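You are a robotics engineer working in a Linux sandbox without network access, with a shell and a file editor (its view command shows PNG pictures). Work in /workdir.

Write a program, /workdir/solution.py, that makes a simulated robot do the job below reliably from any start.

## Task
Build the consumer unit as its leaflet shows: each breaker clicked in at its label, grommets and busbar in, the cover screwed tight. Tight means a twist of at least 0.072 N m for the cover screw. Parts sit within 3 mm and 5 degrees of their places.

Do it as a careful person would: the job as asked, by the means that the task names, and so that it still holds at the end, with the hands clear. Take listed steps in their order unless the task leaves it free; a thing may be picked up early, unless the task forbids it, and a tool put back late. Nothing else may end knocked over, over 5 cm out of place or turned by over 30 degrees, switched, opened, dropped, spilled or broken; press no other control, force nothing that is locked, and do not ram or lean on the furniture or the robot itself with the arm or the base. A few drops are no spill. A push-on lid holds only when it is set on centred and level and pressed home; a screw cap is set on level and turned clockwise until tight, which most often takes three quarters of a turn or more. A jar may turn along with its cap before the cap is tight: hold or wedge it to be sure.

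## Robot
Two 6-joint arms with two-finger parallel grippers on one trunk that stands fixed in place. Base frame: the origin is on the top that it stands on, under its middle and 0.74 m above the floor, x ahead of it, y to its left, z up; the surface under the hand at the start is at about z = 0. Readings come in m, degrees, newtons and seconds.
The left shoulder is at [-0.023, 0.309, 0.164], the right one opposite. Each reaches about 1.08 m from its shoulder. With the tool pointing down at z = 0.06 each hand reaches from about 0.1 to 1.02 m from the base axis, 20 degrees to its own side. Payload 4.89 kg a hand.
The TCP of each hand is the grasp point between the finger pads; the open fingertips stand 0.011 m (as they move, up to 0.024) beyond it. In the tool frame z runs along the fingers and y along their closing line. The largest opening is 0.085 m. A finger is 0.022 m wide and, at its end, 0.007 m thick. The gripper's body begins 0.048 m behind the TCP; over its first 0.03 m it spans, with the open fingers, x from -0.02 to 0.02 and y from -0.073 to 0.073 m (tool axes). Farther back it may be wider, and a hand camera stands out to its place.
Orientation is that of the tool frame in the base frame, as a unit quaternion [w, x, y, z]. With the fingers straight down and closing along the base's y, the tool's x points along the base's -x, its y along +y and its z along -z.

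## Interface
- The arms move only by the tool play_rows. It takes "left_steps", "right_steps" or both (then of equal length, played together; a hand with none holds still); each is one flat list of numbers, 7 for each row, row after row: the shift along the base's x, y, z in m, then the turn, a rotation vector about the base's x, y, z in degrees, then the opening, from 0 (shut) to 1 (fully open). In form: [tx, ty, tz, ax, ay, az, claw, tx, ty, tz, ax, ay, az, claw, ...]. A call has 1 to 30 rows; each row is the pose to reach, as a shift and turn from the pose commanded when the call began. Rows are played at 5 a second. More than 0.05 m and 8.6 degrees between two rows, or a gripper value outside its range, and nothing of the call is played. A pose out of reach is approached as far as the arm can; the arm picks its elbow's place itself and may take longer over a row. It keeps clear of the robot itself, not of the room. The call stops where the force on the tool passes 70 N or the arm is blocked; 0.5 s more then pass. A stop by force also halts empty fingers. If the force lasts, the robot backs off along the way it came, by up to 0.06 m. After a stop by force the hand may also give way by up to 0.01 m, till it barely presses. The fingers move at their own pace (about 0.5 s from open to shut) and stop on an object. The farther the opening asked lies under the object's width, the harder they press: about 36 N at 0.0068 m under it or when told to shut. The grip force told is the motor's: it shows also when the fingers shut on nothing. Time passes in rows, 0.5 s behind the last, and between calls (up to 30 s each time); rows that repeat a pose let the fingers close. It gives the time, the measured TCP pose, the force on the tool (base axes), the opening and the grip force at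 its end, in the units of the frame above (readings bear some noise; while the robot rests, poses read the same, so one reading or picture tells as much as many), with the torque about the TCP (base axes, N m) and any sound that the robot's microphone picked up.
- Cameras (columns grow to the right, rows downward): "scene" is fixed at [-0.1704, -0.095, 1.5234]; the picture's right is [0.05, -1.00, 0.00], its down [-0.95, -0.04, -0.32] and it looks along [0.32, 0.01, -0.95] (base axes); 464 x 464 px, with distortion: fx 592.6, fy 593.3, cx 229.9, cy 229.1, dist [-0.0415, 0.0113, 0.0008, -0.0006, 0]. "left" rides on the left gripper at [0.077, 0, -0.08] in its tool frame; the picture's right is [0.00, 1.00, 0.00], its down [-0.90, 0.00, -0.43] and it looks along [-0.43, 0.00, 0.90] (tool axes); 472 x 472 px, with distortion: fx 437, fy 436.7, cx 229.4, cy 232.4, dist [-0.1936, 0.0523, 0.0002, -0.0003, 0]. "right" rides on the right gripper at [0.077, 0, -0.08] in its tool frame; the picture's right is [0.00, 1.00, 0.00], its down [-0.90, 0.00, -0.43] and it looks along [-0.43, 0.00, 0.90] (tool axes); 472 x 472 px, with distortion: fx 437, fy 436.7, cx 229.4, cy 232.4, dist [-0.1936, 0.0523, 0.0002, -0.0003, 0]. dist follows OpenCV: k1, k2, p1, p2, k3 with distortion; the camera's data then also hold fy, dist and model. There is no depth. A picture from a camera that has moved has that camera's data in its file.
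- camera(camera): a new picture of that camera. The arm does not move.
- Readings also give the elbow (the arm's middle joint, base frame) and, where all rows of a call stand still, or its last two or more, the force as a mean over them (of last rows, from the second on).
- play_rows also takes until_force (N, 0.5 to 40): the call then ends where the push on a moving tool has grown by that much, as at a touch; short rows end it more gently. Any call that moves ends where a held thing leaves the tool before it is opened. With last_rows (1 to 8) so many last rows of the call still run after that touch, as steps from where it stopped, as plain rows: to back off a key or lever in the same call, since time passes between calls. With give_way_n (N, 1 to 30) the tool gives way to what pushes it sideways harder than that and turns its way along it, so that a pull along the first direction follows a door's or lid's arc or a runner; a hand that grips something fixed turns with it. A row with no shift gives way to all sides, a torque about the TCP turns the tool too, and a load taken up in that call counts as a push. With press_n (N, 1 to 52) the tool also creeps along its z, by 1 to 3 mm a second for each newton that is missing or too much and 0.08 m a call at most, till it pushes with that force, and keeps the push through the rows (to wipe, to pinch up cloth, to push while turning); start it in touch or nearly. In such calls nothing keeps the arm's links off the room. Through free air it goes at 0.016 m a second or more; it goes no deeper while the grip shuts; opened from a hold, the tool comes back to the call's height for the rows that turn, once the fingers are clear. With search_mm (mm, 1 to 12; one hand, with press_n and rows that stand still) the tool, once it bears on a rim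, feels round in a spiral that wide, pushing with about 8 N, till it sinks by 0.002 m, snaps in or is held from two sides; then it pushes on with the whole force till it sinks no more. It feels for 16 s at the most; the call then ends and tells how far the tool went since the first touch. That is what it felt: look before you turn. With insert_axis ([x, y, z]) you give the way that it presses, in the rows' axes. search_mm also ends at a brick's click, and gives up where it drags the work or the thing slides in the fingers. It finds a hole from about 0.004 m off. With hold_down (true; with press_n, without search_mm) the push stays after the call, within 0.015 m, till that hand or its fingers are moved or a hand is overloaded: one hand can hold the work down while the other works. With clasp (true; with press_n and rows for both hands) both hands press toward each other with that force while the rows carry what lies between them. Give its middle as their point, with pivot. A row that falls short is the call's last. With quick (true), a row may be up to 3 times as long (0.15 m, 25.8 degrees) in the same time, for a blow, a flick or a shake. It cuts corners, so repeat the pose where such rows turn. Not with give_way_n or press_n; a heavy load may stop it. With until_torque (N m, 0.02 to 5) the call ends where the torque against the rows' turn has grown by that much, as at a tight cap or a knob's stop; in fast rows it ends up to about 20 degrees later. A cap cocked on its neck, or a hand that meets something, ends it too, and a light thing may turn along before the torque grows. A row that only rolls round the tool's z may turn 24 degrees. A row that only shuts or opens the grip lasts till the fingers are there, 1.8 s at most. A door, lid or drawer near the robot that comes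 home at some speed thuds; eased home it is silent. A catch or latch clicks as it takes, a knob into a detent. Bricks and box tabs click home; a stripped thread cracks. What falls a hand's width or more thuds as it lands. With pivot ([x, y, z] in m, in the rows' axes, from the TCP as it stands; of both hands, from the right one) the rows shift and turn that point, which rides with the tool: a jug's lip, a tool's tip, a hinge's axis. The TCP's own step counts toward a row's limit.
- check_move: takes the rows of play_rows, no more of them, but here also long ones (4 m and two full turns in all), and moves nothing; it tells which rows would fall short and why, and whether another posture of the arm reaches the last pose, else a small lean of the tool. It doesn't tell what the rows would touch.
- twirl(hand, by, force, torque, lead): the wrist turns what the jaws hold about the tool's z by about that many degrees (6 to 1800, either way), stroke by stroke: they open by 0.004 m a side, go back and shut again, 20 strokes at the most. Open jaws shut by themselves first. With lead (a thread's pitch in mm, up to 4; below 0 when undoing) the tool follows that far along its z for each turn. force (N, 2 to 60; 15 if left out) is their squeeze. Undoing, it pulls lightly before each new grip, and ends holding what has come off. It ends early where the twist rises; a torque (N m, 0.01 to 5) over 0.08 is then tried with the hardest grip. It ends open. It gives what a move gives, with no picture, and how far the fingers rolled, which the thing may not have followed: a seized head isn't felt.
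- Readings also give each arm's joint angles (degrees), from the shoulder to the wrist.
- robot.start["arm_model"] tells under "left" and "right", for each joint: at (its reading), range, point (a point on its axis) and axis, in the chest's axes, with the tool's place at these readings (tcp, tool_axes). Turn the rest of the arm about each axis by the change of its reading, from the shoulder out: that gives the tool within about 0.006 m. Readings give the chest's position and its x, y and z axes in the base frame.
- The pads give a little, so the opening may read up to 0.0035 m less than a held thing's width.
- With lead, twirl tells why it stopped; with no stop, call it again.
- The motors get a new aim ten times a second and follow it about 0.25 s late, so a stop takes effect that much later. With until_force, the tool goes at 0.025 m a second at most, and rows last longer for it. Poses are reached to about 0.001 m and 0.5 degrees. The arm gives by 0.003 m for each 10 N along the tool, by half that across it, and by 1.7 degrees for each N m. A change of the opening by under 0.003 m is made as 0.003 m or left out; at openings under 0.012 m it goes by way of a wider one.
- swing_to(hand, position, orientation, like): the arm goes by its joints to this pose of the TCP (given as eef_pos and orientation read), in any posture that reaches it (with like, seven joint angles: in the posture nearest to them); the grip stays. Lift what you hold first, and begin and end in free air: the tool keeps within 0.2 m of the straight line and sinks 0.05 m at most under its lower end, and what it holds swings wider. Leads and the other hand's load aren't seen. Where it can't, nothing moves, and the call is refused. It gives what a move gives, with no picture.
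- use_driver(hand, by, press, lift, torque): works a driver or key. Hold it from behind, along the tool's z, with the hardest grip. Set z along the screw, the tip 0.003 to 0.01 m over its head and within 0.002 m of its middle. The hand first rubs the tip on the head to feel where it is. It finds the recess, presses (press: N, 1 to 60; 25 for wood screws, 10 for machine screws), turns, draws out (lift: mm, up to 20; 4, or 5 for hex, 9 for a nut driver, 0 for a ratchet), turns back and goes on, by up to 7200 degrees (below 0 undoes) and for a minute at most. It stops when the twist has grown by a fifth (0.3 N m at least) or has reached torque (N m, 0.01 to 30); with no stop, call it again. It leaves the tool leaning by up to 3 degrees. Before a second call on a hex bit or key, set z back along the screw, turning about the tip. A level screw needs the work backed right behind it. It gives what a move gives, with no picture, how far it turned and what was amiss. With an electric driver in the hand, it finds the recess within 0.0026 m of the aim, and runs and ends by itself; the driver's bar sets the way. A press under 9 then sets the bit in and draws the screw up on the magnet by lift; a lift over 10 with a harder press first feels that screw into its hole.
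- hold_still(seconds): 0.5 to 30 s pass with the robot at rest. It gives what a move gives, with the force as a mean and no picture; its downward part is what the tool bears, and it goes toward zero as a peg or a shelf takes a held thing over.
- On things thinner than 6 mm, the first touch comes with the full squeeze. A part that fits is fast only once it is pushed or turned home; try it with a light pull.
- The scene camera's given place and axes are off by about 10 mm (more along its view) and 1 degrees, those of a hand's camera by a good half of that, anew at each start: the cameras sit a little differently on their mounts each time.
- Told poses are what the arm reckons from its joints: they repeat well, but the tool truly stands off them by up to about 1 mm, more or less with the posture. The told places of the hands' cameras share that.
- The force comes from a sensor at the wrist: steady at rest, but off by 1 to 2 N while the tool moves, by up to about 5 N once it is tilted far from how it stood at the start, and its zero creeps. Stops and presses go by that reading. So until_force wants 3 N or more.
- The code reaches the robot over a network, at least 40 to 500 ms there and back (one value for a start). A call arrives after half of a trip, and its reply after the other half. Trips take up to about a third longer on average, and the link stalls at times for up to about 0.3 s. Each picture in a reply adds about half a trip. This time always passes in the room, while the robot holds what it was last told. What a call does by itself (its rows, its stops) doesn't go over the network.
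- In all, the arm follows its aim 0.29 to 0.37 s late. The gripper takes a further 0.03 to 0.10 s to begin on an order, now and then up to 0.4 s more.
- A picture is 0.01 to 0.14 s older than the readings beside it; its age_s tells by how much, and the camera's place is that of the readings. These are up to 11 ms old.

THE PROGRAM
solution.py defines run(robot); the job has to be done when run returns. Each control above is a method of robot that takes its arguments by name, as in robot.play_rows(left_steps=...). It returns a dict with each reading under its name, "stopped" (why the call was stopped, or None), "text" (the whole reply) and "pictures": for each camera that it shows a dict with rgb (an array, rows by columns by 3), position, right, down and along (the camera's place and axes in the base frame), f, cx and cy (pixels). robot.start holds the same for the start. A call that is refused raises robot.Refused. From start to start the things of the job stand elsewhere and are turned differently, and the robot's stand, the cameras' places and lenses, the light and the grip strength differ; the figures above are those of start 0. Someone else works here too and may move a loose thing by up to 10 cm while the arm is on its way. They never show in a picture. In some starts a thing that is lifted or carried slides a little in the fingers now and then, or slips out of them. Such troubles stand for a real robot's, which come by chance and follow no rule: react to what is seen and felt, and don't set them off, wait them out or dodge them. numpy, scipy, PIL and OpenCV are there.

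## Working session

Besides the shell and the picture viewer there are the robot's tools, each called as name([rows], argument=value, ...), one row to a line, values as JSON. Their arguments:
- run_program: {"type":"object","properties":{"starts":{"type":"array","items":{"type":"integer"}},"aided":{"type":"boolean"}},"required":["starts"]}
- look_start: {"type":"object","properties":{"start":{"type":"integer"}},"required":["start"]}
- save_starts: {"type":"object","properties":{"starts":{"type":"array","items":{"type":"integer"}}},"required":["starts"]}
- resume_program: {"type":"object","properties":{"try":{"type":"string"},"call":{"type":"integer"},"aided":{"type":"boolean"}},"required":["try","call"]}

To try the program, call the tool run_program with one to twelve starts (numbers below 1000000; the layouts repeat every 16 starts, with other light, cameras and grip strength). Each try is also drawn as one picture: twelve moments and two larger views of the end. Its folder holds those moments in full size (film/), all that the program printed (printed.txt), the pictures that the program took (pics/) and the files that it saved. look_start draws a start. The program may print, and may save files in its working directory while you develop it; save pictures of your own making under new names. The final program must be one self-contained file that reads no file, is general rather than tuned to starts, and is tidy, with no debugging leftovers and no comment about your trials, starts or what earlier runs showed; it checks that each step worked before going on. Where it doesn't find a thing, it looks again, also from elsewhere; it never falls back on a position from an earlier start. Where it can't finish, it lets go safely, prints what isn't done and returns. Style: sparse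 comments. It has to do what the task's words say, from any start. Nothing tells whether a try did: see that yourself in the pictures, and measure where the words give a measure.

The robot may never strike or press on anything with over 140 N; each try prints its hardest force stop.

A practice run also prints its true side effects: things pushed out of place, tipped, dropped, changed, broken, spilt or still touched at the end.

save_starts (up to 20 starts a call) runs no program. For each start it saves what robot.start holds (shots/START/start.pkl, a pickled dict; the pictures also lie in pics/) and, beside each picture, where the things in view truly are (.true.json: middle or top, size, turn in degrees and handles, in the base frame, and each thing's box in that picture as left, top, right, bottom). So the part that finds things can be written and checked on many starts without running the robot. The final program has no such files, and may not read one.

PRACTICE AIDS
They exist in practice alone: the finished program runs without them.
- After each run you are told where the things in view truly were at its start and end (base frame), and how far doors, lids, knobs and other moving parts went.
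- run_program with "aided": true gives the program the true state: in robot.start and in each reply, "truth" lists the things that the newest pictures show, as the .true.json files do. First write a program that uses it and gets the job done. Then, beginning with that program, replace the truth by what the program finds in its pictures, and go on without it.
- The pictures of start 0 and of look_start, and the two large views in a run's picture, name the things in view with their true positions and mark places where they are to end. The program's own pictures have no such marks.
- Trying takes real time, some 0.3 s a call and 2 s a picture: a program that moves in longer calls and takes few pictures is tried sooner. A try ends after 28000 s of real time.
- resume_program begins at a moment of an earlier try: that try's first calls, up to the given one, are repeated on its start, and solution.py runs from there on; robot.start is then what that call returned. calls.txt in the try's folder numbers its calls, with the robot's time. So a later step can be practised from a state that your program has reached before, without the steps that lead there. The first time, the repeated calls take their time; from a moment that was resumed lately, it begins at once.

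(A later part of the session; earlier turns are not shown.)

run_program(starts=[129,130,131,132,133,134,135,136])

```text
start 129: the program ran to its end; ended at 1328 s after 515 calls; force stops 0; side effects: none; picture: runs/052_start129/film.png
truly, at the start (base frame, m): comb busbar middle [0.121, -0.15, 0.014], turned -179.0 degrees; cable grommet middle [0.179, 0.254, 0.015], turned 123.0 degrees; cable grommet middle [0.244, 0.178, 0.015], turned -133.0 degrees; cable grommet middle [0.115, 0.008, 0.015], turned -24.0 degrees; consumer unit cover middle [0.375, 0.305, 0.013], turned -81.0 degrees; main switch middle [0.234, -0.488, 0.018], turned -167.0 degrees; earth leakage breaker middle [0.133, -0.244, 0.018], turned -26.0 degrees; oven breaker middle [0.25, -0.308, 0.041], turned -95.0 degrees; hob breaker middle [0.348, -0.188, 0.041], turned -95.0 degrees; socket breaker middle [0.386, -0.424, 0.041], turned -72.0 degrees; fan breaker middle [0.251, -0.236, 0.041], turned -92.0 degrees; lighting breaker middle [0.38, -0.294, 0.041], turned -63.0 degrees; electric cross screwdriver middle [0.482, -0.302, 0.159], turned -85.0 degrees; consumer unit leaflet middle [0.584, 0.132, 0.133], turned -91.0 degrees; tool block middle [0.483, -0.301, 0.035], turned -85.0 degrees; box leaflet middle [0.831, -0.19, 0.133], turned 90.0 degrees
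truly, at the end (base frame, m): cable grommet middle [0.429, -0.015, 0.067], turned -90.0 degrees; cable grommet middle [0.429, 0.045, 0.067], turned -90.0 degrees; cable grommet middle [0.429, -0.075, 0.067], turned -90.0 degrees; consumer unit cover middle [0.355, -0.015, 0.09], turned -90.0 degrees; main switch middle [0.355, 0.057, 0.058], turned -90.0 degrees; earth leakage breaker middle [0.355, 0.021, 0.058], turned -90.0 degrees; oven breaker middle [0.355, -0.006, 0.058], turned -90.0 degrees; hob breaker middle [0.355, -0.024, 0.058], turned -90.0 degrees; socket breaker middle [0.355, -0.042, 0.058], turned -90.0 degrees; fan breaker middle [0.355, -0.06, 0.058], turned -90.0 degrees; lighting breaker middle [0.355, -0.078, 0.058], turned -90.0 degrees; blanking piece middle [0.355, -0.096, 0.053], turned 90.0 degrees; cover screw middle [0.355, 0.089, 0.081], turned -8.0 degrees; cover screw middle [0.355, -0.119, 0.081], turned 154.0 degrees
truly, parts that move: electric cross screwdriver shaft turns from 0 (shut) to 360 (open) degrees: 0 at the start, 0 to 0 on the way, 0 at the end; way bar (green end pushed in: it drives in; red: o slides from -5 (shut) to 5 (open) mm: 5 at the start, 5 to 5 on the way, 5 at the end
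The consumer unit is built.

start 130: the program ran to its end; ended at 1378 s after 499 calls; force stops 0; side effects: none; picture: runs/052_start130/film.png
truly, at the start (base frame, m): comb busbar middle [0.132, 0.036, 0.014], turned 50.0 degrees; cable grommet middle [0.149, 0.242, 0.015], turned -23.0 degrees; cable grommet middle [0.21, 0.16, 0.023], turned -90.0 degrees; cable grommet middle [0.21, 0.1, 0.023], turned -90.0 degrees; consumer unit cover middle [0.361, 0.274, 0.013], turned -97.0 degrees; main switch middle [0.02, -0.166, 0.018], turned 127.0 degrees; earth leakage breaker middle [0.189, -0.136, 0.018], turned 76.0 degrees; oven breaker middle [0.223, -0.306, 0.041], turned -87.0 degrees; hob breaker middle [0.383, -0.212, 0.041], turned -89.0 degrees; socket breaker middle [0.376, -0.358, 0.041], turned -86.0 degrees; fan breaker middle [0.261, -0.24, 0.041], turned -82.0 degrees; lighting breaker middle [0.381, -0.29, 0.041], turned -66.0 degrees; blanking piece middle [0.146, -0.256, 0.036], turned -80.0 degrees; consumer unit leaflet middle [0.579, 0.022, 0.133], turned -90.0 degrees; electric cross screwdriver middle [0.504, -0.285, 0.159], turned -108.0 degrees; tool block middle [0.505, -0.285, 0.035], turned -108.0 degrees
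truly, at the end (base frame, m): consumer unit cover middle [0.355, -0.015, 0.09], turned -90.0 degrees; main switch middle [0.355, 0.057, 0.058], turned -90.0 degrees; earth leakage breaker middle [0.355, 0.021, 0.058], turned -90.0 degrees; oven breaker middle [0.355, -0.006, 0.058], turned -90.0 degrees; hob breaker middle [0.355, -0.024, 0.058], turned -90.0 degrees; socket breaker middle [0.355, -0.042, 0.058], turned -90.0 degrees; fan breaker middle [0.355, -0.06, 0.058], turned -90.0 degrees; lighting breaker middle [0.355, -0.078, 0.058], turned -90.0 degrees; blanking piece middle [0.355, -0.096, 0.053], turned 90.0 degrees; cover screw middle [0.355, -0.119, 0.081], turned 128.0 degrees
truly, parts that move: way bar (green end pushed in: it drives in; red: o slides from -5 (shut) to 5 (open) mm: 5 at the start, 5 to 5 on the way, 5 at the end; electric cross screwdriver shaft turns from 0 (shut) to 360 (open) degrees: 0 at the start, 0 to 0 on the way, 0 at the end
The consumer unit is built.

start 131: the program ran to its end; ended at 1386 s after 523 calls; force stops 0; side effects: none; picture: runs/052_start131/film.png
truly, at the start (base frame, m): comb busbar middle [0.106, 0.051, 0.014], turned 134.0 degrees; cable grommet middle [0.262, 0.238, 0.015], turned 82.0 degrees; cable grommet middle [0.102, 0.137, 0.015], turned -57.0 degrees; cable grommet middle [0.246, 0.083, 0.015], turned 167.0 degrees; consumer unit cover middle [0.362, 0.369, 0.013], turned -89.0 degrees; main switch middle [0.228, -0.435, 0.018], turned -102.0 degrees; earth leakage breaker middle [0.135, -0.06, 0.018], turned 73.0 degrees; hob breaker middle [0.369, -0.144, 0.041], turned -95.0 degrees; socket breaker middle [0.413, -0.27, 0.041], turned -114.0 degrees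; lighting breaker middle [0.332, -0.192, 0.041], turned -98.0 degrees; blanking piece middle [0.348, -0.353, 0.036], turned -69.0 degrees; consumer unit leaflet middle [0.593, 0.1, 0.133], turned -95.0 degrees; electric cross screwdriver middle [0.532, -0.26, 0.159], turned -65.0 degrees; way bar (green end pushed in: it drives in; red: o middle [0.528, -0.262, 0.108], slid to 0.005 (shut -0.005, open 0.005); electric cross screwdriver shaft middle [0.533, -0.26, 0.055], turned to 0.0 degrees (shut 0.0, open 360.0); tool block middle [0.533, -0.26, 0.035], turned -65.0 degrees
truly, at the end (base frame, m): cable grommet middle [0.429, 0.095, 0.067], turned 90.0 degrees; cable grommet middle [0.428, 0.035, 0.067], turned -90.0 degrees; consumer unit cover middle [0.355, 0.035, 0.09], turned -90.0 degrees; main switch middle [0.355, 0.107, 0.058], turned -90.0 degrees; earth leakage breaker middle [0.355, 0.071, 0.058], turned -90.0 degrees; oven breaker middle [0.355, 0.044, 0.058], turned -90.0 degrees; hob breaker middle [0.355, 0.026, 0.058], turned -90.0 degrees; socket breaker middle [0.355, 0.008, 0.058], turned -90.0 degrees; fan breaker middle [0.355, -0.01, 0.058], turned -90.0 degrees; lighting breaker middle [0.355, -0.028, 0.058], turned -90.0 degrees; blanking piece middle [0.355, -0.046, 0.053], turned -90.0 degrees; cover screw middle [0.355, 0.139, 0.081], turned -49.0 degrees; cover screw middle [0.355, -0.069, 0.081], turned 150.0 degrees
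truly, parts that move: way bar (green end pushed in: it drives in; red: o slides from -5 (shut) to 5 (open) mm: 5 at the start, 5 to 5 on the way, 5 at the end; electric cross screwdriver shaft turns from 0 (shut) to 360 (open) degrees: 0 at the start, 0 to 0 on the way, 0 at the end
The consumer unit is built.

start 132: the program ran to its end; ended at 2154 s after 847 calls; force stops 0; side effects: none; picture: runs/052_start132/film.png
truly, at the start (base frame, m): comb busbar middle [0.161, -0.038, 0.014], turned -83.0 degrees; cable grommet middle [0.145, 0.254, 0.015], turned 129.0 degrees; cable grommet middle [0.094, 0.112, 0.015], turned 75.0 degrees; cable grommet middle [0.098, 0.013, 0.015], turned -172.0 degrees; consumer unit cover middle [0.35, 0.3, 0.013], turned -106.0 degrees; main switch middle [0.347, -0.442, 0.018], turned -132.0 degrees; earth leakage breaker middle [0.092, -0.128, 0.018], turned 18.0 degrees; oven breaker middle [0.21, -0.208, 0.041], turned -71.0 degrees; hob breaker middle [0.44, -0.195, 0.041], turned -103.0 degrees; socket breaker middle [0.366, -0.362, 0.041], turned -111.0 degrees; fan breaker middle [0.219, -0.307, 0.041], turned -93.0 degrees; lighting breaker middle [0.336, -0.225, 0.041], turned -94.0 degrees; blanking piece middle [0.227, -0.392, 0.036], turned -123.0 degrees; cover screw middle [0.193, 0.358, 0.004], turned 67.0 degrees; consumer unit leaflet middle [0.614, 0.016, 0.133], turned -92.0 degrees; electric cross screwdriver middle [0.502, -0.294, 0.159], turned -80.0 degrees
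truly, at the end (base frame, m): cable grommet middle [0.429, -0.075, 0.067], turned 90.0 degrees; cable grommet middle [0.429, -0.014, 0.067], turned 90.0 degrees; cable grommet middle [0.429, 0.045, 0.067], turned -90.0 degrees; consumer unit cover middle [0.355, -0.015, 0.09], turned -90.0 degrees; main switch middle [0.355, 0.057, 0.058], turned -90.0 degrees; earth leakage breaker middle [0.355, 0.021, 0.058], turned -90.0 degrees; oven breaker middle [0.355, -0.006, 0.058], turned -90.0 degrees; hob breaker middle [0.355, -0.024, 0.058], turned -90.0 degrees; socket breaker middle [0.355, -0.042, 0.058], turned -90.0 degrees; fan breaker middle [0.355, -0.06, 0.058], turned -90.0 degrees; lighting breaker middle [0.355, -0.078, 0.058], turned -90.0 degrees; blanking piece middle [0.355, -0.096, 0.053], turned 90.0 degrees; cover screw middle [0.332, 0.249, 0.009], turned -86.0 degrees; cover screw middle [0.355, -0.119, 0.086], turned -85.0 degrees
truly, parts that move: way bar (green end pushed in: it drives in; red: o slides from -5 (shut) to 5 (open) mm: 5 at the start, 5 to 5 on the way, 5 at the end; electric cross screwdriver shaft turns from 0 (shut) to 360 (open) degrees: 0 at the start, 0 to 0 on the way, 0 at the end
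Stopped: can't find the screw. Not done: screw 2, tightening.

start 133: the program ran to its end; ended at 81 s after 33 calls; force stops 0; side effects: none; picture: runs/052_start133/film.png
truly, at the start (base frame, m): comb busbar middle [0.128, -0.077, 0.014], turned 109.0 degrees; cable grommet middle [0.129, 0.079, 0.015], turned 105.0 degrees; cable grommet middle [0.178, 0.1, 0.015], turned -120.0 degrees; consumer unit cover middle [0.346, 0.303, 0.013], turned 106.0 degrees; main switch middle [0.446, -0.407, 0.018], turned 55.0 degrees; earth leakage breaker middle [0.159, -0.204, 0.018], turned -20.0 degrees; oven breaker middle [0.321, -0.326, 0.041], turned -88.0 degrees; hob breaker middle [0.285, -0.198, 0.041], turned -77.0 degrees; socket breaker middle [0.286, -0.407, 0.041], turned -103.0 degrees; fan breaker middle [0.256, -0.252, 0.041], turned -80.0 degrees; lighting breaker middle [0.415, -0.193, 0.041], turned -108.0 degrees; electric cross screwdriver middle [0.522, -0.266, 0.159], turned -94.0 degrees; consumer unit leaflet middle [0.57, 0.082, 0.133], turned -88.0 degrees; tool block middle [0.523, -0.266, 0.035], turned -94.0 degrees; box leaflet middle [0.831, -0.19, 0.133], turned 90.0 degrees
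truly, at the end (base frame, m): comb busbar middle [0.128, -0.077, 0.014], turned 109.0 degrees; cable grommet middle [0.129, 0.079, 0.015], turned 105.0 degrees; cable grommet middle [0.261, 0.14, 0.015], turned 22.0 degrees; cable grommet middle [0.178, 0.1, 0.015], turned -120.0 degrees; consumer unit cover middle [0.346, 0.303, 0.013], turned 106.0 degrees; main switch middle [0.446, -0.407, 0.018], turned 55.0 degrees; earth leakage breaker middle [0.159, -0.204, 0.018], turned -20.0 degrees; oven breaker middle [0.321, -0.326, 0.041], turned -88.0 degrees; hob breaker middle [0.285, -0.198, 0.041], turned -77.0 degrees; socket breaker middle [0.286, -0.407, 0.041], turned -103.0 degrees; fan breaker middle [0.256, -0.252, 0.041], turned -80.0 degrees; lighting breaker middle [0.415, -0.193, 0.041], turned -108.0 degrees; blanking piece middle [0.19, -0.322, 0.036], turned -114.0 degrees
truly, parts that move: way bar (green end pushed in: it drives in; red: o slides from -5 (shut) to 5 (open) mm: 5 at the start, 5 to 5 on the way, 5 at the end; electric cross screwdriver shaft turns from 0 (shut) to 360 (open) degrees: 0 at the start, 0 to 0 on the way, 0 at the end
Stopped: the left camera's pictures of the box don't agree. Not done: finding the parts, grommet 1, grommet 2, grommet 3, main switch, earth leakage breaker, oven breaker, hob breaker, socket breaker, fan breaker, lighting breaker, blanking piece, busbar, cover, screw 1, screw 2, tightening.

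start 134: the program ran to its end; ended at 1497 s after 560 calls; force stops 0; side effects: none; picture: runs/052_start134/film.png
truly, at the start (base frame, m): comb busbar middle [0.12, -0.012, 0.014], turned 89.0 degrees; cable grommet middle [0.142, 0.229, 0.015], turned 0.0 degrees; cable grommet middle [0.327, 0.149, 0.015], turned 155.0 degrees; cable grommet middle [0.174, 0.061, 0.015], turned -52.0 degrees; consumer unit cover middle [0.36, 0.301, 0.013], turned 86.0 degrees; main switch middle [0.508, -0.409, 0.018], turned -46.0 degrees; oven breaker middle [0.377, -0.308, 0.041], turned -97.0 degrees; hob breaker middle [0.366, -0.209, 0.041], turned -107.0 degrees; socket breaker middle [0.379, -0.36, 0.041], turned -96.0 degrees; fan breaker middle [0.175, -0.275, 0.041], turned -84.0 degrees; lighting breaker middle [0.259, -0.211, 0.041], turned -85.0 degrees; blanking piece middle [0.255, -0.369, 0.036], turned -103.0 degrees; consumer unit leaflet middle [0.613, 0.033, 0.133], turned -93.0 degrees; electric cross screwdriver middle [0.531, -0.278, 0.159], turned -89.0 degrees; way bar (green end pushed in: it drives in; red: o middle [0.526, -0.278, 0.108], slid to 0.005 (shut -0.005, open 0.005); electric cross screwdriver shaft middle [0.532, -0.278, 0.055], turned to 0.0 degrees (shut 0.0, open 360.0)
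truly, at the end (base frame, m): cable grommet middle [0.429, -0.074, 0.067], turned 90.0 degrees; cable grommet middle [0.429, -0.015, 0.067], turned 90.0 degrees; cable grommet middle [0.429, 0.046, 0.067], turned -89.0 degrees; consumer unit cover middle [0.355, -0.015, 0.09], turned -90.0 degrees; main switch middle [0.355, 0.057, 0.058], turned -90.0 degrees; earth leakage breaker middle [0.355, 0.021, 0.058], turned -90.0 degrees; oven breaker middle [0.355, -0.006, 0.058], turned -90.0 degrees; hob breaker middle [0.355, -0.024, 0.058], turned -90.0 degrees; socket breaker middle [0.355, -0.042, 0.058], turned -90.0 degrees; fan breaker middle [0.355, -0.06, 0.058], turned -90.0 degrees; lighting breaker middle [0.355, -0.078, 0.058], turned -90.0 degrees; blanking piece middle [0.355, -0.096, 0.053], turned 90.0 degrees; cover screw middle [0.355, 0.089, 0.081], turned -3.0 degrees
truly, parts that move: way bar (green end pushed in: it drives in; red: o slides from -5 (shut) to 5 (open) mm: 5 at the start, 5 to 5 on the way, 5 at the end; electric cross screwdriver shaft turns from 0 (shut) to 360 (open) degrees: 0 at the start, 0 to 0 on the way, 0 at the end
The consumer unit is built.

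start 135: the program ran to its end; ended at 1506 s after 520 calls; force stops 0; side effects: none; picture: runs/052_start135/film.png
truly, at the start (base frame, m): comb busbar middle [0.136, 0.058, 0.014], turned 91.0 degrees; cable grommet middle [0.105, 0.226, 0.015], turned -38.0 degrees; cable grommet middle [0.097, 0.134, 0.015], turned -11.0 degrees; cable grommet middle [0.174, 0.071, 0.015], turned 156.0 degrees; consumer unit cover middle [0.37, 0.322, 0.013], turned 15.0 degrees; main switch middle [0.443, -0.439, 0.018], turned 93.0 degrees; earth leakage breaker middle [0.192, -0.18, 0.018], turned -128.0 degrees; oven breaker middle [0.281, -0.316, 0.041], turned -68.0 degrees; hob breaker middle [0.351, -0.183, 0.041], turned -98.0 degrees; socket breaker middle [0.337, -0.416, 0.041], turned -97.0 degrees; fan breaker middle [0.176, -0.282, 0.041], turned -100.0 degrees; lighting breaker middle [0.348, -0.244, 0.041], turned -94.0 degrees; blanking piece middle [0.306, -0.369, 0.036], turned -91.0 degrees; cover screw middle [0.203, 0.388, 0.004], turned 22.0 degrees; consumer unit leaflet middle [0.614, 0.015, 0.133], turned -90.0 degrees; electric cross screwdriver middle [0.482, -0.281, 0.159], turned -107.0 degrees
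truly, at the end (base frame, m): cable grommet middle [0.429, -0.074, 0.067], turned -90.0 degrees; cable grommet middle [0.429, 0.045, 0.067], turned -90.0 degrees; cable grommet middle [0.429, -0.015, 0.067], turned 90.0 degrees; consumer unit cover middle [0.355, -0.015, 0.09], turned -90.0 degrees; main switch middle [0.355, 0.057, 0.058], turned -90.0 degrees; earth leakage breaker middle [0.355, 0.021, 0.058], turned -90.0 degrees; oven breaker middle [0.355, -0.006, 0.058], turned -90.0 degrees; hob breaker middle [0.355, -0.024, 0.058], turned -90.0 degrees; socket breaker middle [0.355, -0.042, 0.058], turned -90.0 degrees; fan breaker middle [0.355, -0.06, 0.058], turned -90.0 degrees; lighting breaker middle [0.355, -0.078, 0.058], turned -90.0 degrees; blanking piece middle [0.355, -0.096, 0.053], turned -90.0 degrees; cover screw middle [0.355, 0.089, 0.081], turned -42.0 degrees
truly, parts that move: way bar (green end pushed in: it drives in; red: o slides from -5 (shut) to 5 (open) mm: 5 at the start, 5 to 5 on the way, 5 at the end; electric cross screwdriver shaft turns from 0 (shut) to 360 (open) degrees: 0 at the start, 0 to 0 on the way, 0 at the end
The consumer unit is built.

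start 136: the program ran to its end; ended at 1190 s after 471 calls; force stops 0; side effects: none; picture: runs/052_start136/film.png
truly, at the start (base frame, m): comb busbar middle [0.142, 0.056, 0.005], turned -109.0 degrees; cable grommet middle [0.034, 0.186, 0.015], turned -106.0 degrees; cable grommet middle [0.067, 0.109, 0.015], turned 120.0 degrees; cable grommet middle [0.139, 0.123, 0.015], turned -154.0 degrees; consumer unit cover middle [0.376, 0.305, 0.013], turned -92.0 degrees; main switch middle [0.214, -0.086, 0.018], turned -108.0 degrees; earth leakage breaker middle [0.208, -0.171, 0.018], turned 128.0 degrees; oven breaker middle [0.203, -0.263, 0.041], turned -91.0 degrees; hob breaker middle [0.411, -0.154, 0.041], turned -85.0 degrees; socket breaker middle [0.294, -0.364, 0.041], turned -66.0 degrees; fan breaker middle [0.233, -0.223, 0.041], turned -98.0 degrees; lighting breaker middle [0.389, -0.23, 0.041], turned -78.0 degrees; consumer unit leaflet middle [0.603, 0.146, 0.133], turned -95.0 degrees; electric cross screwdriver middle [0.515, -0.219, 0.159], turned -91.0 degrees; way bar (green end pushed in: it drives in; red: o middle [0.51, -0.219, 0.108], slid to 0.005 (shut -0.005, open 0.005); tool block middle [0.516, -0.219, 0.035], turned -91.0 degrees
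truly, at the end (base frame, m): cable grommet middle [0.429, -0.025, 0.067], turned -90.0 degrees; cable grommet middle [0.428, 0.095, 0.067], turned 90.0 degrees; cable grommet middle [0.429, 0.035, 0.067], turned -90.0 degrees; consumer unit cover middle [0.355, 0.035, 0.09], turned -90.0 degrees; main switch middle [0.355, 0.107, 0.058], turned -90.0 degrees; earth leakage breaker middle [0.355, 0.071, 0.058], turned -90.0 degrees; oven breaker middle [0.355, 0.044, 0.058], turned -90.0 degrees; hob breaker middle [0.355, 0.026, 0.058], turned -90.0 degrees; socket breaker middle [0.355, 0.008, 0.058], turned -90.0 degrees; fan breaker middle [0.355, -0.01, 0.058], turned -90.0 degrees; lighting breaker middle [0.355, -0.028, 0.058], turned -90.0 degrees; blanking piece middle [0.355, -0.046, 0.053], turned 90.0 degrees; cover screw middle [0.355, -0.069, 0.081], turned 157.0 degrees; cover screw middle [0.355, 0.139, 0.081], turned -5.0 degrees
truly, parts that move: way bar (green end pushed in: it drives in; red: o slides from -5 (shut) to 5 (open) mm: 5 at the start, 5 to 5 on the way, 5 at the end; electric cross screwdriver shaft turns from 0 (shut) to 360 (open) degrees: 0 at the start, 0 to 0 on the way, 0 at the end
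The consumer unit is built.
```

```bash
cd /workdir; ls runs/052_start133 runs/052_start133/pics | head -60; cat src/h_bench.py
```

```text
runs/052_start133:
calls.txt
film
film.png
pics
printed.txt
solution.py

runs/052_start133/pics:
000_left.json
000_left.png
000_right.json
000_right.png
000_scene.json
000_scene.png
005_left.json
005_left.png
008_left.json
008_left.png
010_left.json
010_left.png
014_left.json
014_left.png
017_left.json
017_left.png
019_left.json
019_left.png
022_left.json
022_left.png
025_left.json
025_left.png
027_left.json
027_left.png
030_left.json
030_left.png
032_left.json
032_left.png
035_left.json
035_left.png
037_left.json
037_left.png
039_left.json
039_left.png
042_left.json
042_left.png


# ---------------------------------------------------------------- what is on the table

NEARBY, WIDE = spread((6, 6, 0.4), (0.4, 0.4, 5)), (14, 8, 4, 3, 2, 2)
LOOKS = ((0.3, 3, 0.16), (0.42, 6, 0.23), (0.3, 9, 0.23))


def block_out(x, y, height):
    return Thing("unseen", Shape([box("grey", x, y, (0, height))], 10000), pose())


def misfits(parts, T, views, others):
    """How unlike each of these parts of one kind the thing at T is; breakers differ by their levers."""
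    if parts[0].paint is None:
        return [0] * len(parts)
    shape = breaker_shape(BREAKERS[parts[0].paint][1], "red")
    levers = [contrast(tones(shape, place, views, others), "red", "white") for place in (T, T @ HALF_TURN)]
    return [(max if part.paint == "white" else min)(unlikeness(lever, part.paint) for lever in levers) for part in parts]


def fit_part(part, T, views, others, loyalty=0.0, **options):
    """Like fit, but whichever way round the part shows best; the other way has to win by loyalty."""
    fits = [fit(part.shape, place, views, others=others, **options) for place in part.look_alikes(T)]
    return max(fits, key=lambda f: (f[1] - 0.4) * f[2] + loyalty * (f is fits[0]))


class Bench:
    """The robot, and what it knows of the table."""

    def __init__(self, robot):
        self.robot = robot
        self.arms = [Arm(self, name) for name in HANDS]
        self.things, self.lost, self.specks, self.shunned, self.floor = [], inventory(), [], [], 0.27
        self.unseen = [block_out((710, 1500), 1500, 420)] + [Thing("foot", FLANGE, pose(a.chain.base)) for a in self.arms]
        self.stands = [MAST[0]] + [Thing("foot", FOOT, pose(arm.chain.base)) for arm in self.arms]

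    def obstacles(self):
        return self.things + self.unseen

    def named(self, name):
        return [t for t in self.things if t.name == name]

    def besides(self, *things):
        return [t for t in self.things if t not in things]

    def find_box(self):
        for arm in self.arms:
            for x, y in itertools.product((0.35, 0.2, 0.5), (0, -0.22, 0.22, -0.44, 0.44)):
                view = arm.look_at((x, y, 0), 0.46, angles((10, 25)))
                if view is not None:
                    T, score, count = spot_box(view, np.array([x, y]), 0.1, pose(), 180)
                    if score > 0.6 and count > 200:
                        return T
        raise Trouble("the box is nowhere to be seen")

    def calibrate(self, arm, T):
        views, side = [], np.sign(arm.chain.base[1])
        for sights in (((110, 25), (45, 45), (0, 5), (-45, 45), (-110, 25)), ((80, 15), (20, 30), (-20, 30), (-80, 15))):
            for yaw, lean in sights:
                views.append(arm.look_at(T[:3, 3] + 0.04 * Z, 0.36, angles((lean, 25), side * yaw + np.array([-20, 0, 20]))))
            views = [v for v in views if v]
            arm.box, score = calibrate(arm.mount, T, views)
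            if score > 0.55:
                return views
        raise Trouble(f"the {arm.name} camera's pictures of the box don't agree")

    def sights(self, arm, shifted):
        """Points that this hand looks at to scan its side of the table."""
        points = [self.centre + [x, y, 0] for k, y in enumerate(np.linspace(-0.42, 0.42, 7))
                  for x in ((-0.22, 0.05), (0.05, -0.22))[k % 2]]
        own = points[6:] if arm.name == "left" else points[:6][::-1]
        return [p + shifted * np.array([0.05, 0.03, 0]) for p in own]

    def scan(self, arm, k=0):
        leans = ((0, 15, 30), (20, 30, 5), (30, 15, 0))[k]
        return [v for v in (arm.look_at(p, 0.41, angles(leans)) for p in self.sights(arm, (0, 1, -1)[k])) if v]

    def survey(self):
        T, views = self.find_box(), []
        self.centre = T[:3, 3] * [1, 1, 0]
        self.area = np.array([(-0.06, self.centre[1] - 0.58), (0.67, self.centre[1] + 0.62)])
        for arm in self.arms:
            views += self.calibrate(arm, T) + self.scan(arm)
            T = arm.box
        self.box = Thing("box", BASE, blend(self.arms[0].box, self.arms[1].box, 0.5))
        self.things = [self.box]
        for k in range(3):
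            views += [view for arm in self.arms[::-1] if k for view in self.scan(arm, k)]
            survey = Survey(views, *self.area)
            self.take_stock(survey, k)
            if not self.lost:
                break
        for part in [part for part in self.lost if part.kind.grips]:
            self.search(part)
        self.specks, self.labels = self.likely_screws(survey, 4), self.read_labels(views)
        self.fence()

    def fence(self):
        """From here on the hands may go low, except beyond what has been looked at."""
        for (_, y), s in zip(self.area, (-1, 1)):
            self.unseen += [block_out((160, 1500), (y / MM, s * 2000), 70),
                            block_out((440, 1500), (y / MM - s * 40, s * 2000), 275),
                            block_out(1500, (s * max(abs(y) / MM + 150, 720), s * 2000), 200)]
        self.floor = 0.1

    def place(self, part, T):
        part.T, part.felt = T, False
        self.lost.remove(part)
        self.things.append(part)

    def take_stock(self, survey, depth, hints=()):
        """Places the lost things that the survey shows, the large ones first; the others get their likeliest poses.

        depth is 0 for the first survey; later ones allow for more."""
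        def add(*names, least=0.55):
            lost = {KINDS[name]: [part for part in self.lost if part.kind is KINDS[name]] for name in names}
            wanted = [(kind, kind.plain, kind.rests[:None if depth else kind.usual], len(parts)) for kind, parts in lost.items() if parts]
            best = survey.pick_out(wanted, self.things + self.stands, depth > 0, self.slots() + list(hints))
            found = [thing for score, thing in best if score > least - 0.03 * depth]
            note("   best", *((names, round(s, 2), t.middle.round(3).tolist()) for s, t in best if depth))
            for kind, parts in lost.items():
                seen = [t for t in found if t.name is kind]
                others = [self.things + [t for t in found if t is not thing] for thing in seen]
                costs = [misfits(parts, thing.T, survey.views, rest) for thing, rest in zip(seen, others)]
                for i, k in zip(*linear_sum_assignment(np.reshape(costs, (len(seen), len(parts))))):
                    T = seen[i].T
                    self.place(parts[k], T if kind.twin is None else fit_part(parts[k], T, survey.views, others[i], reaches=(3, 2))[0])
                for part, (_, thing) in zip((p for p in parts if p in self.lost), (f for f in best if f[1].name is kind and f[1] not in seen)):
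                    part.T = thing.T

        survey.forget(self.things if depth else [])
        for name in ("cover", "rack", "holder"):
            add(name, least=0.65)
        survey.forget(self.things)
        add("leaflet")
        add("block")
        for block, driver in itertools.product(self.named("block"), [p for p in self.lost if p.name == "driver"]):
            T, score, _ = fit_part(driver, block.T @ driver.kind.rests[0], survey.views, self.things, reaches=(3, 2))
            note("driver", score)
            if score > 0.4:
                self.place(driver, T)
        survey.forget(self.things if depth else self.named("leaflet") + self.named("driver"))
        add(1, 2, least=0.58)
        if not depth:
            self.things += survey.foreign(self.things + self.stands)
        survey.forget(self.things)
        add("grommet", "busbar", least=0.53)

    def slots(self):
        """Where grommets and busbar may stand in their rack."""
        places = [("grommet", shift(x, 0, 0.008)) for x in (-0.14, -0.08, -0.02)] + [("busbar", shift(0.1, 0, 0.0075))]
        return [(KINDS[name], T @ place) for rack in self.named("rack") for T in (rack.T, rack.T @ HALF_TURN) for name, place in places]

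    def likely_screws(self, survey, most):
        survey.forget(self.things + self.stands)
        specks = [p for _, p in survey.specks(most + 8)]
        return [p for p in specks if ((p[:2] > self.area[0] + 0.005) & (p[:2] < self.area[1] - 0.02)).all()][:most]

    def on_cover(self):
        """Where a screw lies on the cover, if one does."""
        views = self.look_round(carry(self.box.T, LID_Z * Z), 0.28, 3)
        yield from glint_on_cover(self.box.T, views) if views else ()

    def look_round(self, point, distance, count, others=(), views=()):
        """So many pictures of a point from different sides, beginning with the views at hand."""
        def fresh(yaw, lean, _):
            return all(unit(point - v.T[:3, 3]) @ rz(yaw) @ ry(-lean) @ -Z < 0.95 for v in views)

        views = list(views)
        arms = sorted(self.arms, key=lambda a: abs(np.linalg.norm(point - a.chain.base) - 0.45) + 0.15 * a.parked)
        for farther, arm in itertools.product((0, 0.1), arms):
            while len(views) < count and (
                    view := arm.look_at(point, distance + farther, [a for a in angles((20, 35, 5, 50)) if fresh(*a)], others)):
                views.append(view)
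        return views

    def surveys_at(self, part, last, looks):
        """Looks around a pose of the part, as (distance, pictures in all, reach); with hints at how the lost parts may lie."""
        middle, views = carry(last, part.shape.centre) * [1, 1, 0] + 0.03 * Z, []
        for distance, count, reach in looks:
            views = self.look_round(middle, distance, count, views=views)
            hints = [(part.kind, blend(last, dropped(part.shape, last, self.things), t)) for t in np.linspace(0, 1, 6)]
            if len(views) > 4 and part.shape is not SCREW:
                edges = loose_edges(views, middle, reach, self.things)
                hints += [(kind, T) for kind in {p.kind for p in self.lost} for T in fallen_poses(kind.plain, *edges, self.things, views)]
            yield Survey(views, middle[:2] - reach, middle[:2] + reach), hints

    def surveys(self, part, origin):
        """Ever wider looks at the table: where the part was last, on its way from origin, and all over."""
        last, views = part.T, []
        if last is not None:
            yield from self.surveys_at(part, last, LOOKS[:2 if part.shape is SCREW else 3])
        for k in (1, 2):
            views += [view for arm in sorted(self.arms, key=lambda a: a.parked) for view in self.scan(arm, k)]
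            yield Survey(views, *self.area), []
            if origin is not None and apart(last, origin)[0] > 0.1:
                yield from self.surveys_at(part, blend(last, origin, 0.45 * k), LOOKS[1:])

    def has_left(self, thing, views):
        """Whether the pictures that show its place all fail to show the thing."""
        scores = []
        for view in views:
            _, score, count = fit(thing.shape, thing.T, [view], NEARBY, reaches=WIDE[1:], others=self.besides(thing))
            scores += [score] if count > 50 else []
            if max(scores, default=0) > 0.48:
                return False
        note("gone?", thing.name, np.array(scores + [0]))
        return len(scores) > 1

    def search(self, part, origin=None):
        """Finds a part that has gone astray, and any other that is seen to have moved."""
        self.things, self.lost = self.besides(part), [part]
        if part.shape is SCREW and self.find_screw(part, self.specks if part.T is None else [part.middle * [1, 1, 0]]):
            return
        for k, (survey, hints) in enumerate(self.surveys(part, origin)):
            for thing in [t for t in self.things if isinstance(t, Part) and not t.done and t.shape not in (SCREW, LEAFLET_BULK)]:
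                if self.has_left(thing, survey.views):
                    self.things.remove(thing)
                    self.lost.append(thing)
            if any(thing.shape is not SCREW for thing in self.lost):
                self.take_stock(survey, min(max(1, k), 3), hints)
            if part.shape is SCREW and part in self.lost:
                self.find_screw(part, itertools.chain(self.likely_screws(survey, 3), self.on_cover() if k % 3 == 0 else ()))
            note("search", len(survey.views), [t.name for t in self.lost], part.middle if part.T is not None else "", part.T[2, :3] if part.T is not None else "")
            if not any(thing.kind.grips for thing in self.lost):
                return
        raise Trouble("can't find the " + " and the ".join(thing.name for thing in self.lost))

    def find_screw(self, screw, specks):
        """Has a close look at one speck after the other."""
        for speck in specks:
            self.specks = [p for p in self.specks if np.linalg.norm(p - speck) > 0.008]
            views = self.look_round(speck, 0.22, 2, self.things)
            T, score = lying_screw(speck, views, self.things, 12) if views else (None, 0)
            note("speck", speck, score)
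            if score > 0.66:
                self.place(screw, T)
                return True
        return False

    def read_labels(self, views):
        """The middle of each breaker's place along the rail, by the colours of the label strip."""
        paints, ways, costs = [p for p in BREAKERS for _ in range(BREAKERS[p][1])], np.arange(-81, 82, 18) * MM, []
        for x in ways:
            P = carry(self.box.T, [(x, 0.072, 0.044), (x, 0.072, 0.0505)])
            facing = [v for v in views if unit(v.T[:3, 3] - P[0]) @ self.box.T[:3, 1] < -0.3 and v.sees(P, [self.box]).all()]
            if not facing:
                raise Trouble("the labels can't be read")
            ratio = np.median([np.log(np.divide(*(v.sample(v.project(P))[:, 0] + 1))) for v in facing], 0)
            costs.append([unlikeness(ratio, p) for p in paints])
        labels = np.array(paints)[linear_sum_assignment(costs)[1]]
        return {BREAKERS[p][0]: ways[labels == p].mean() for p in BREAKERS}
```

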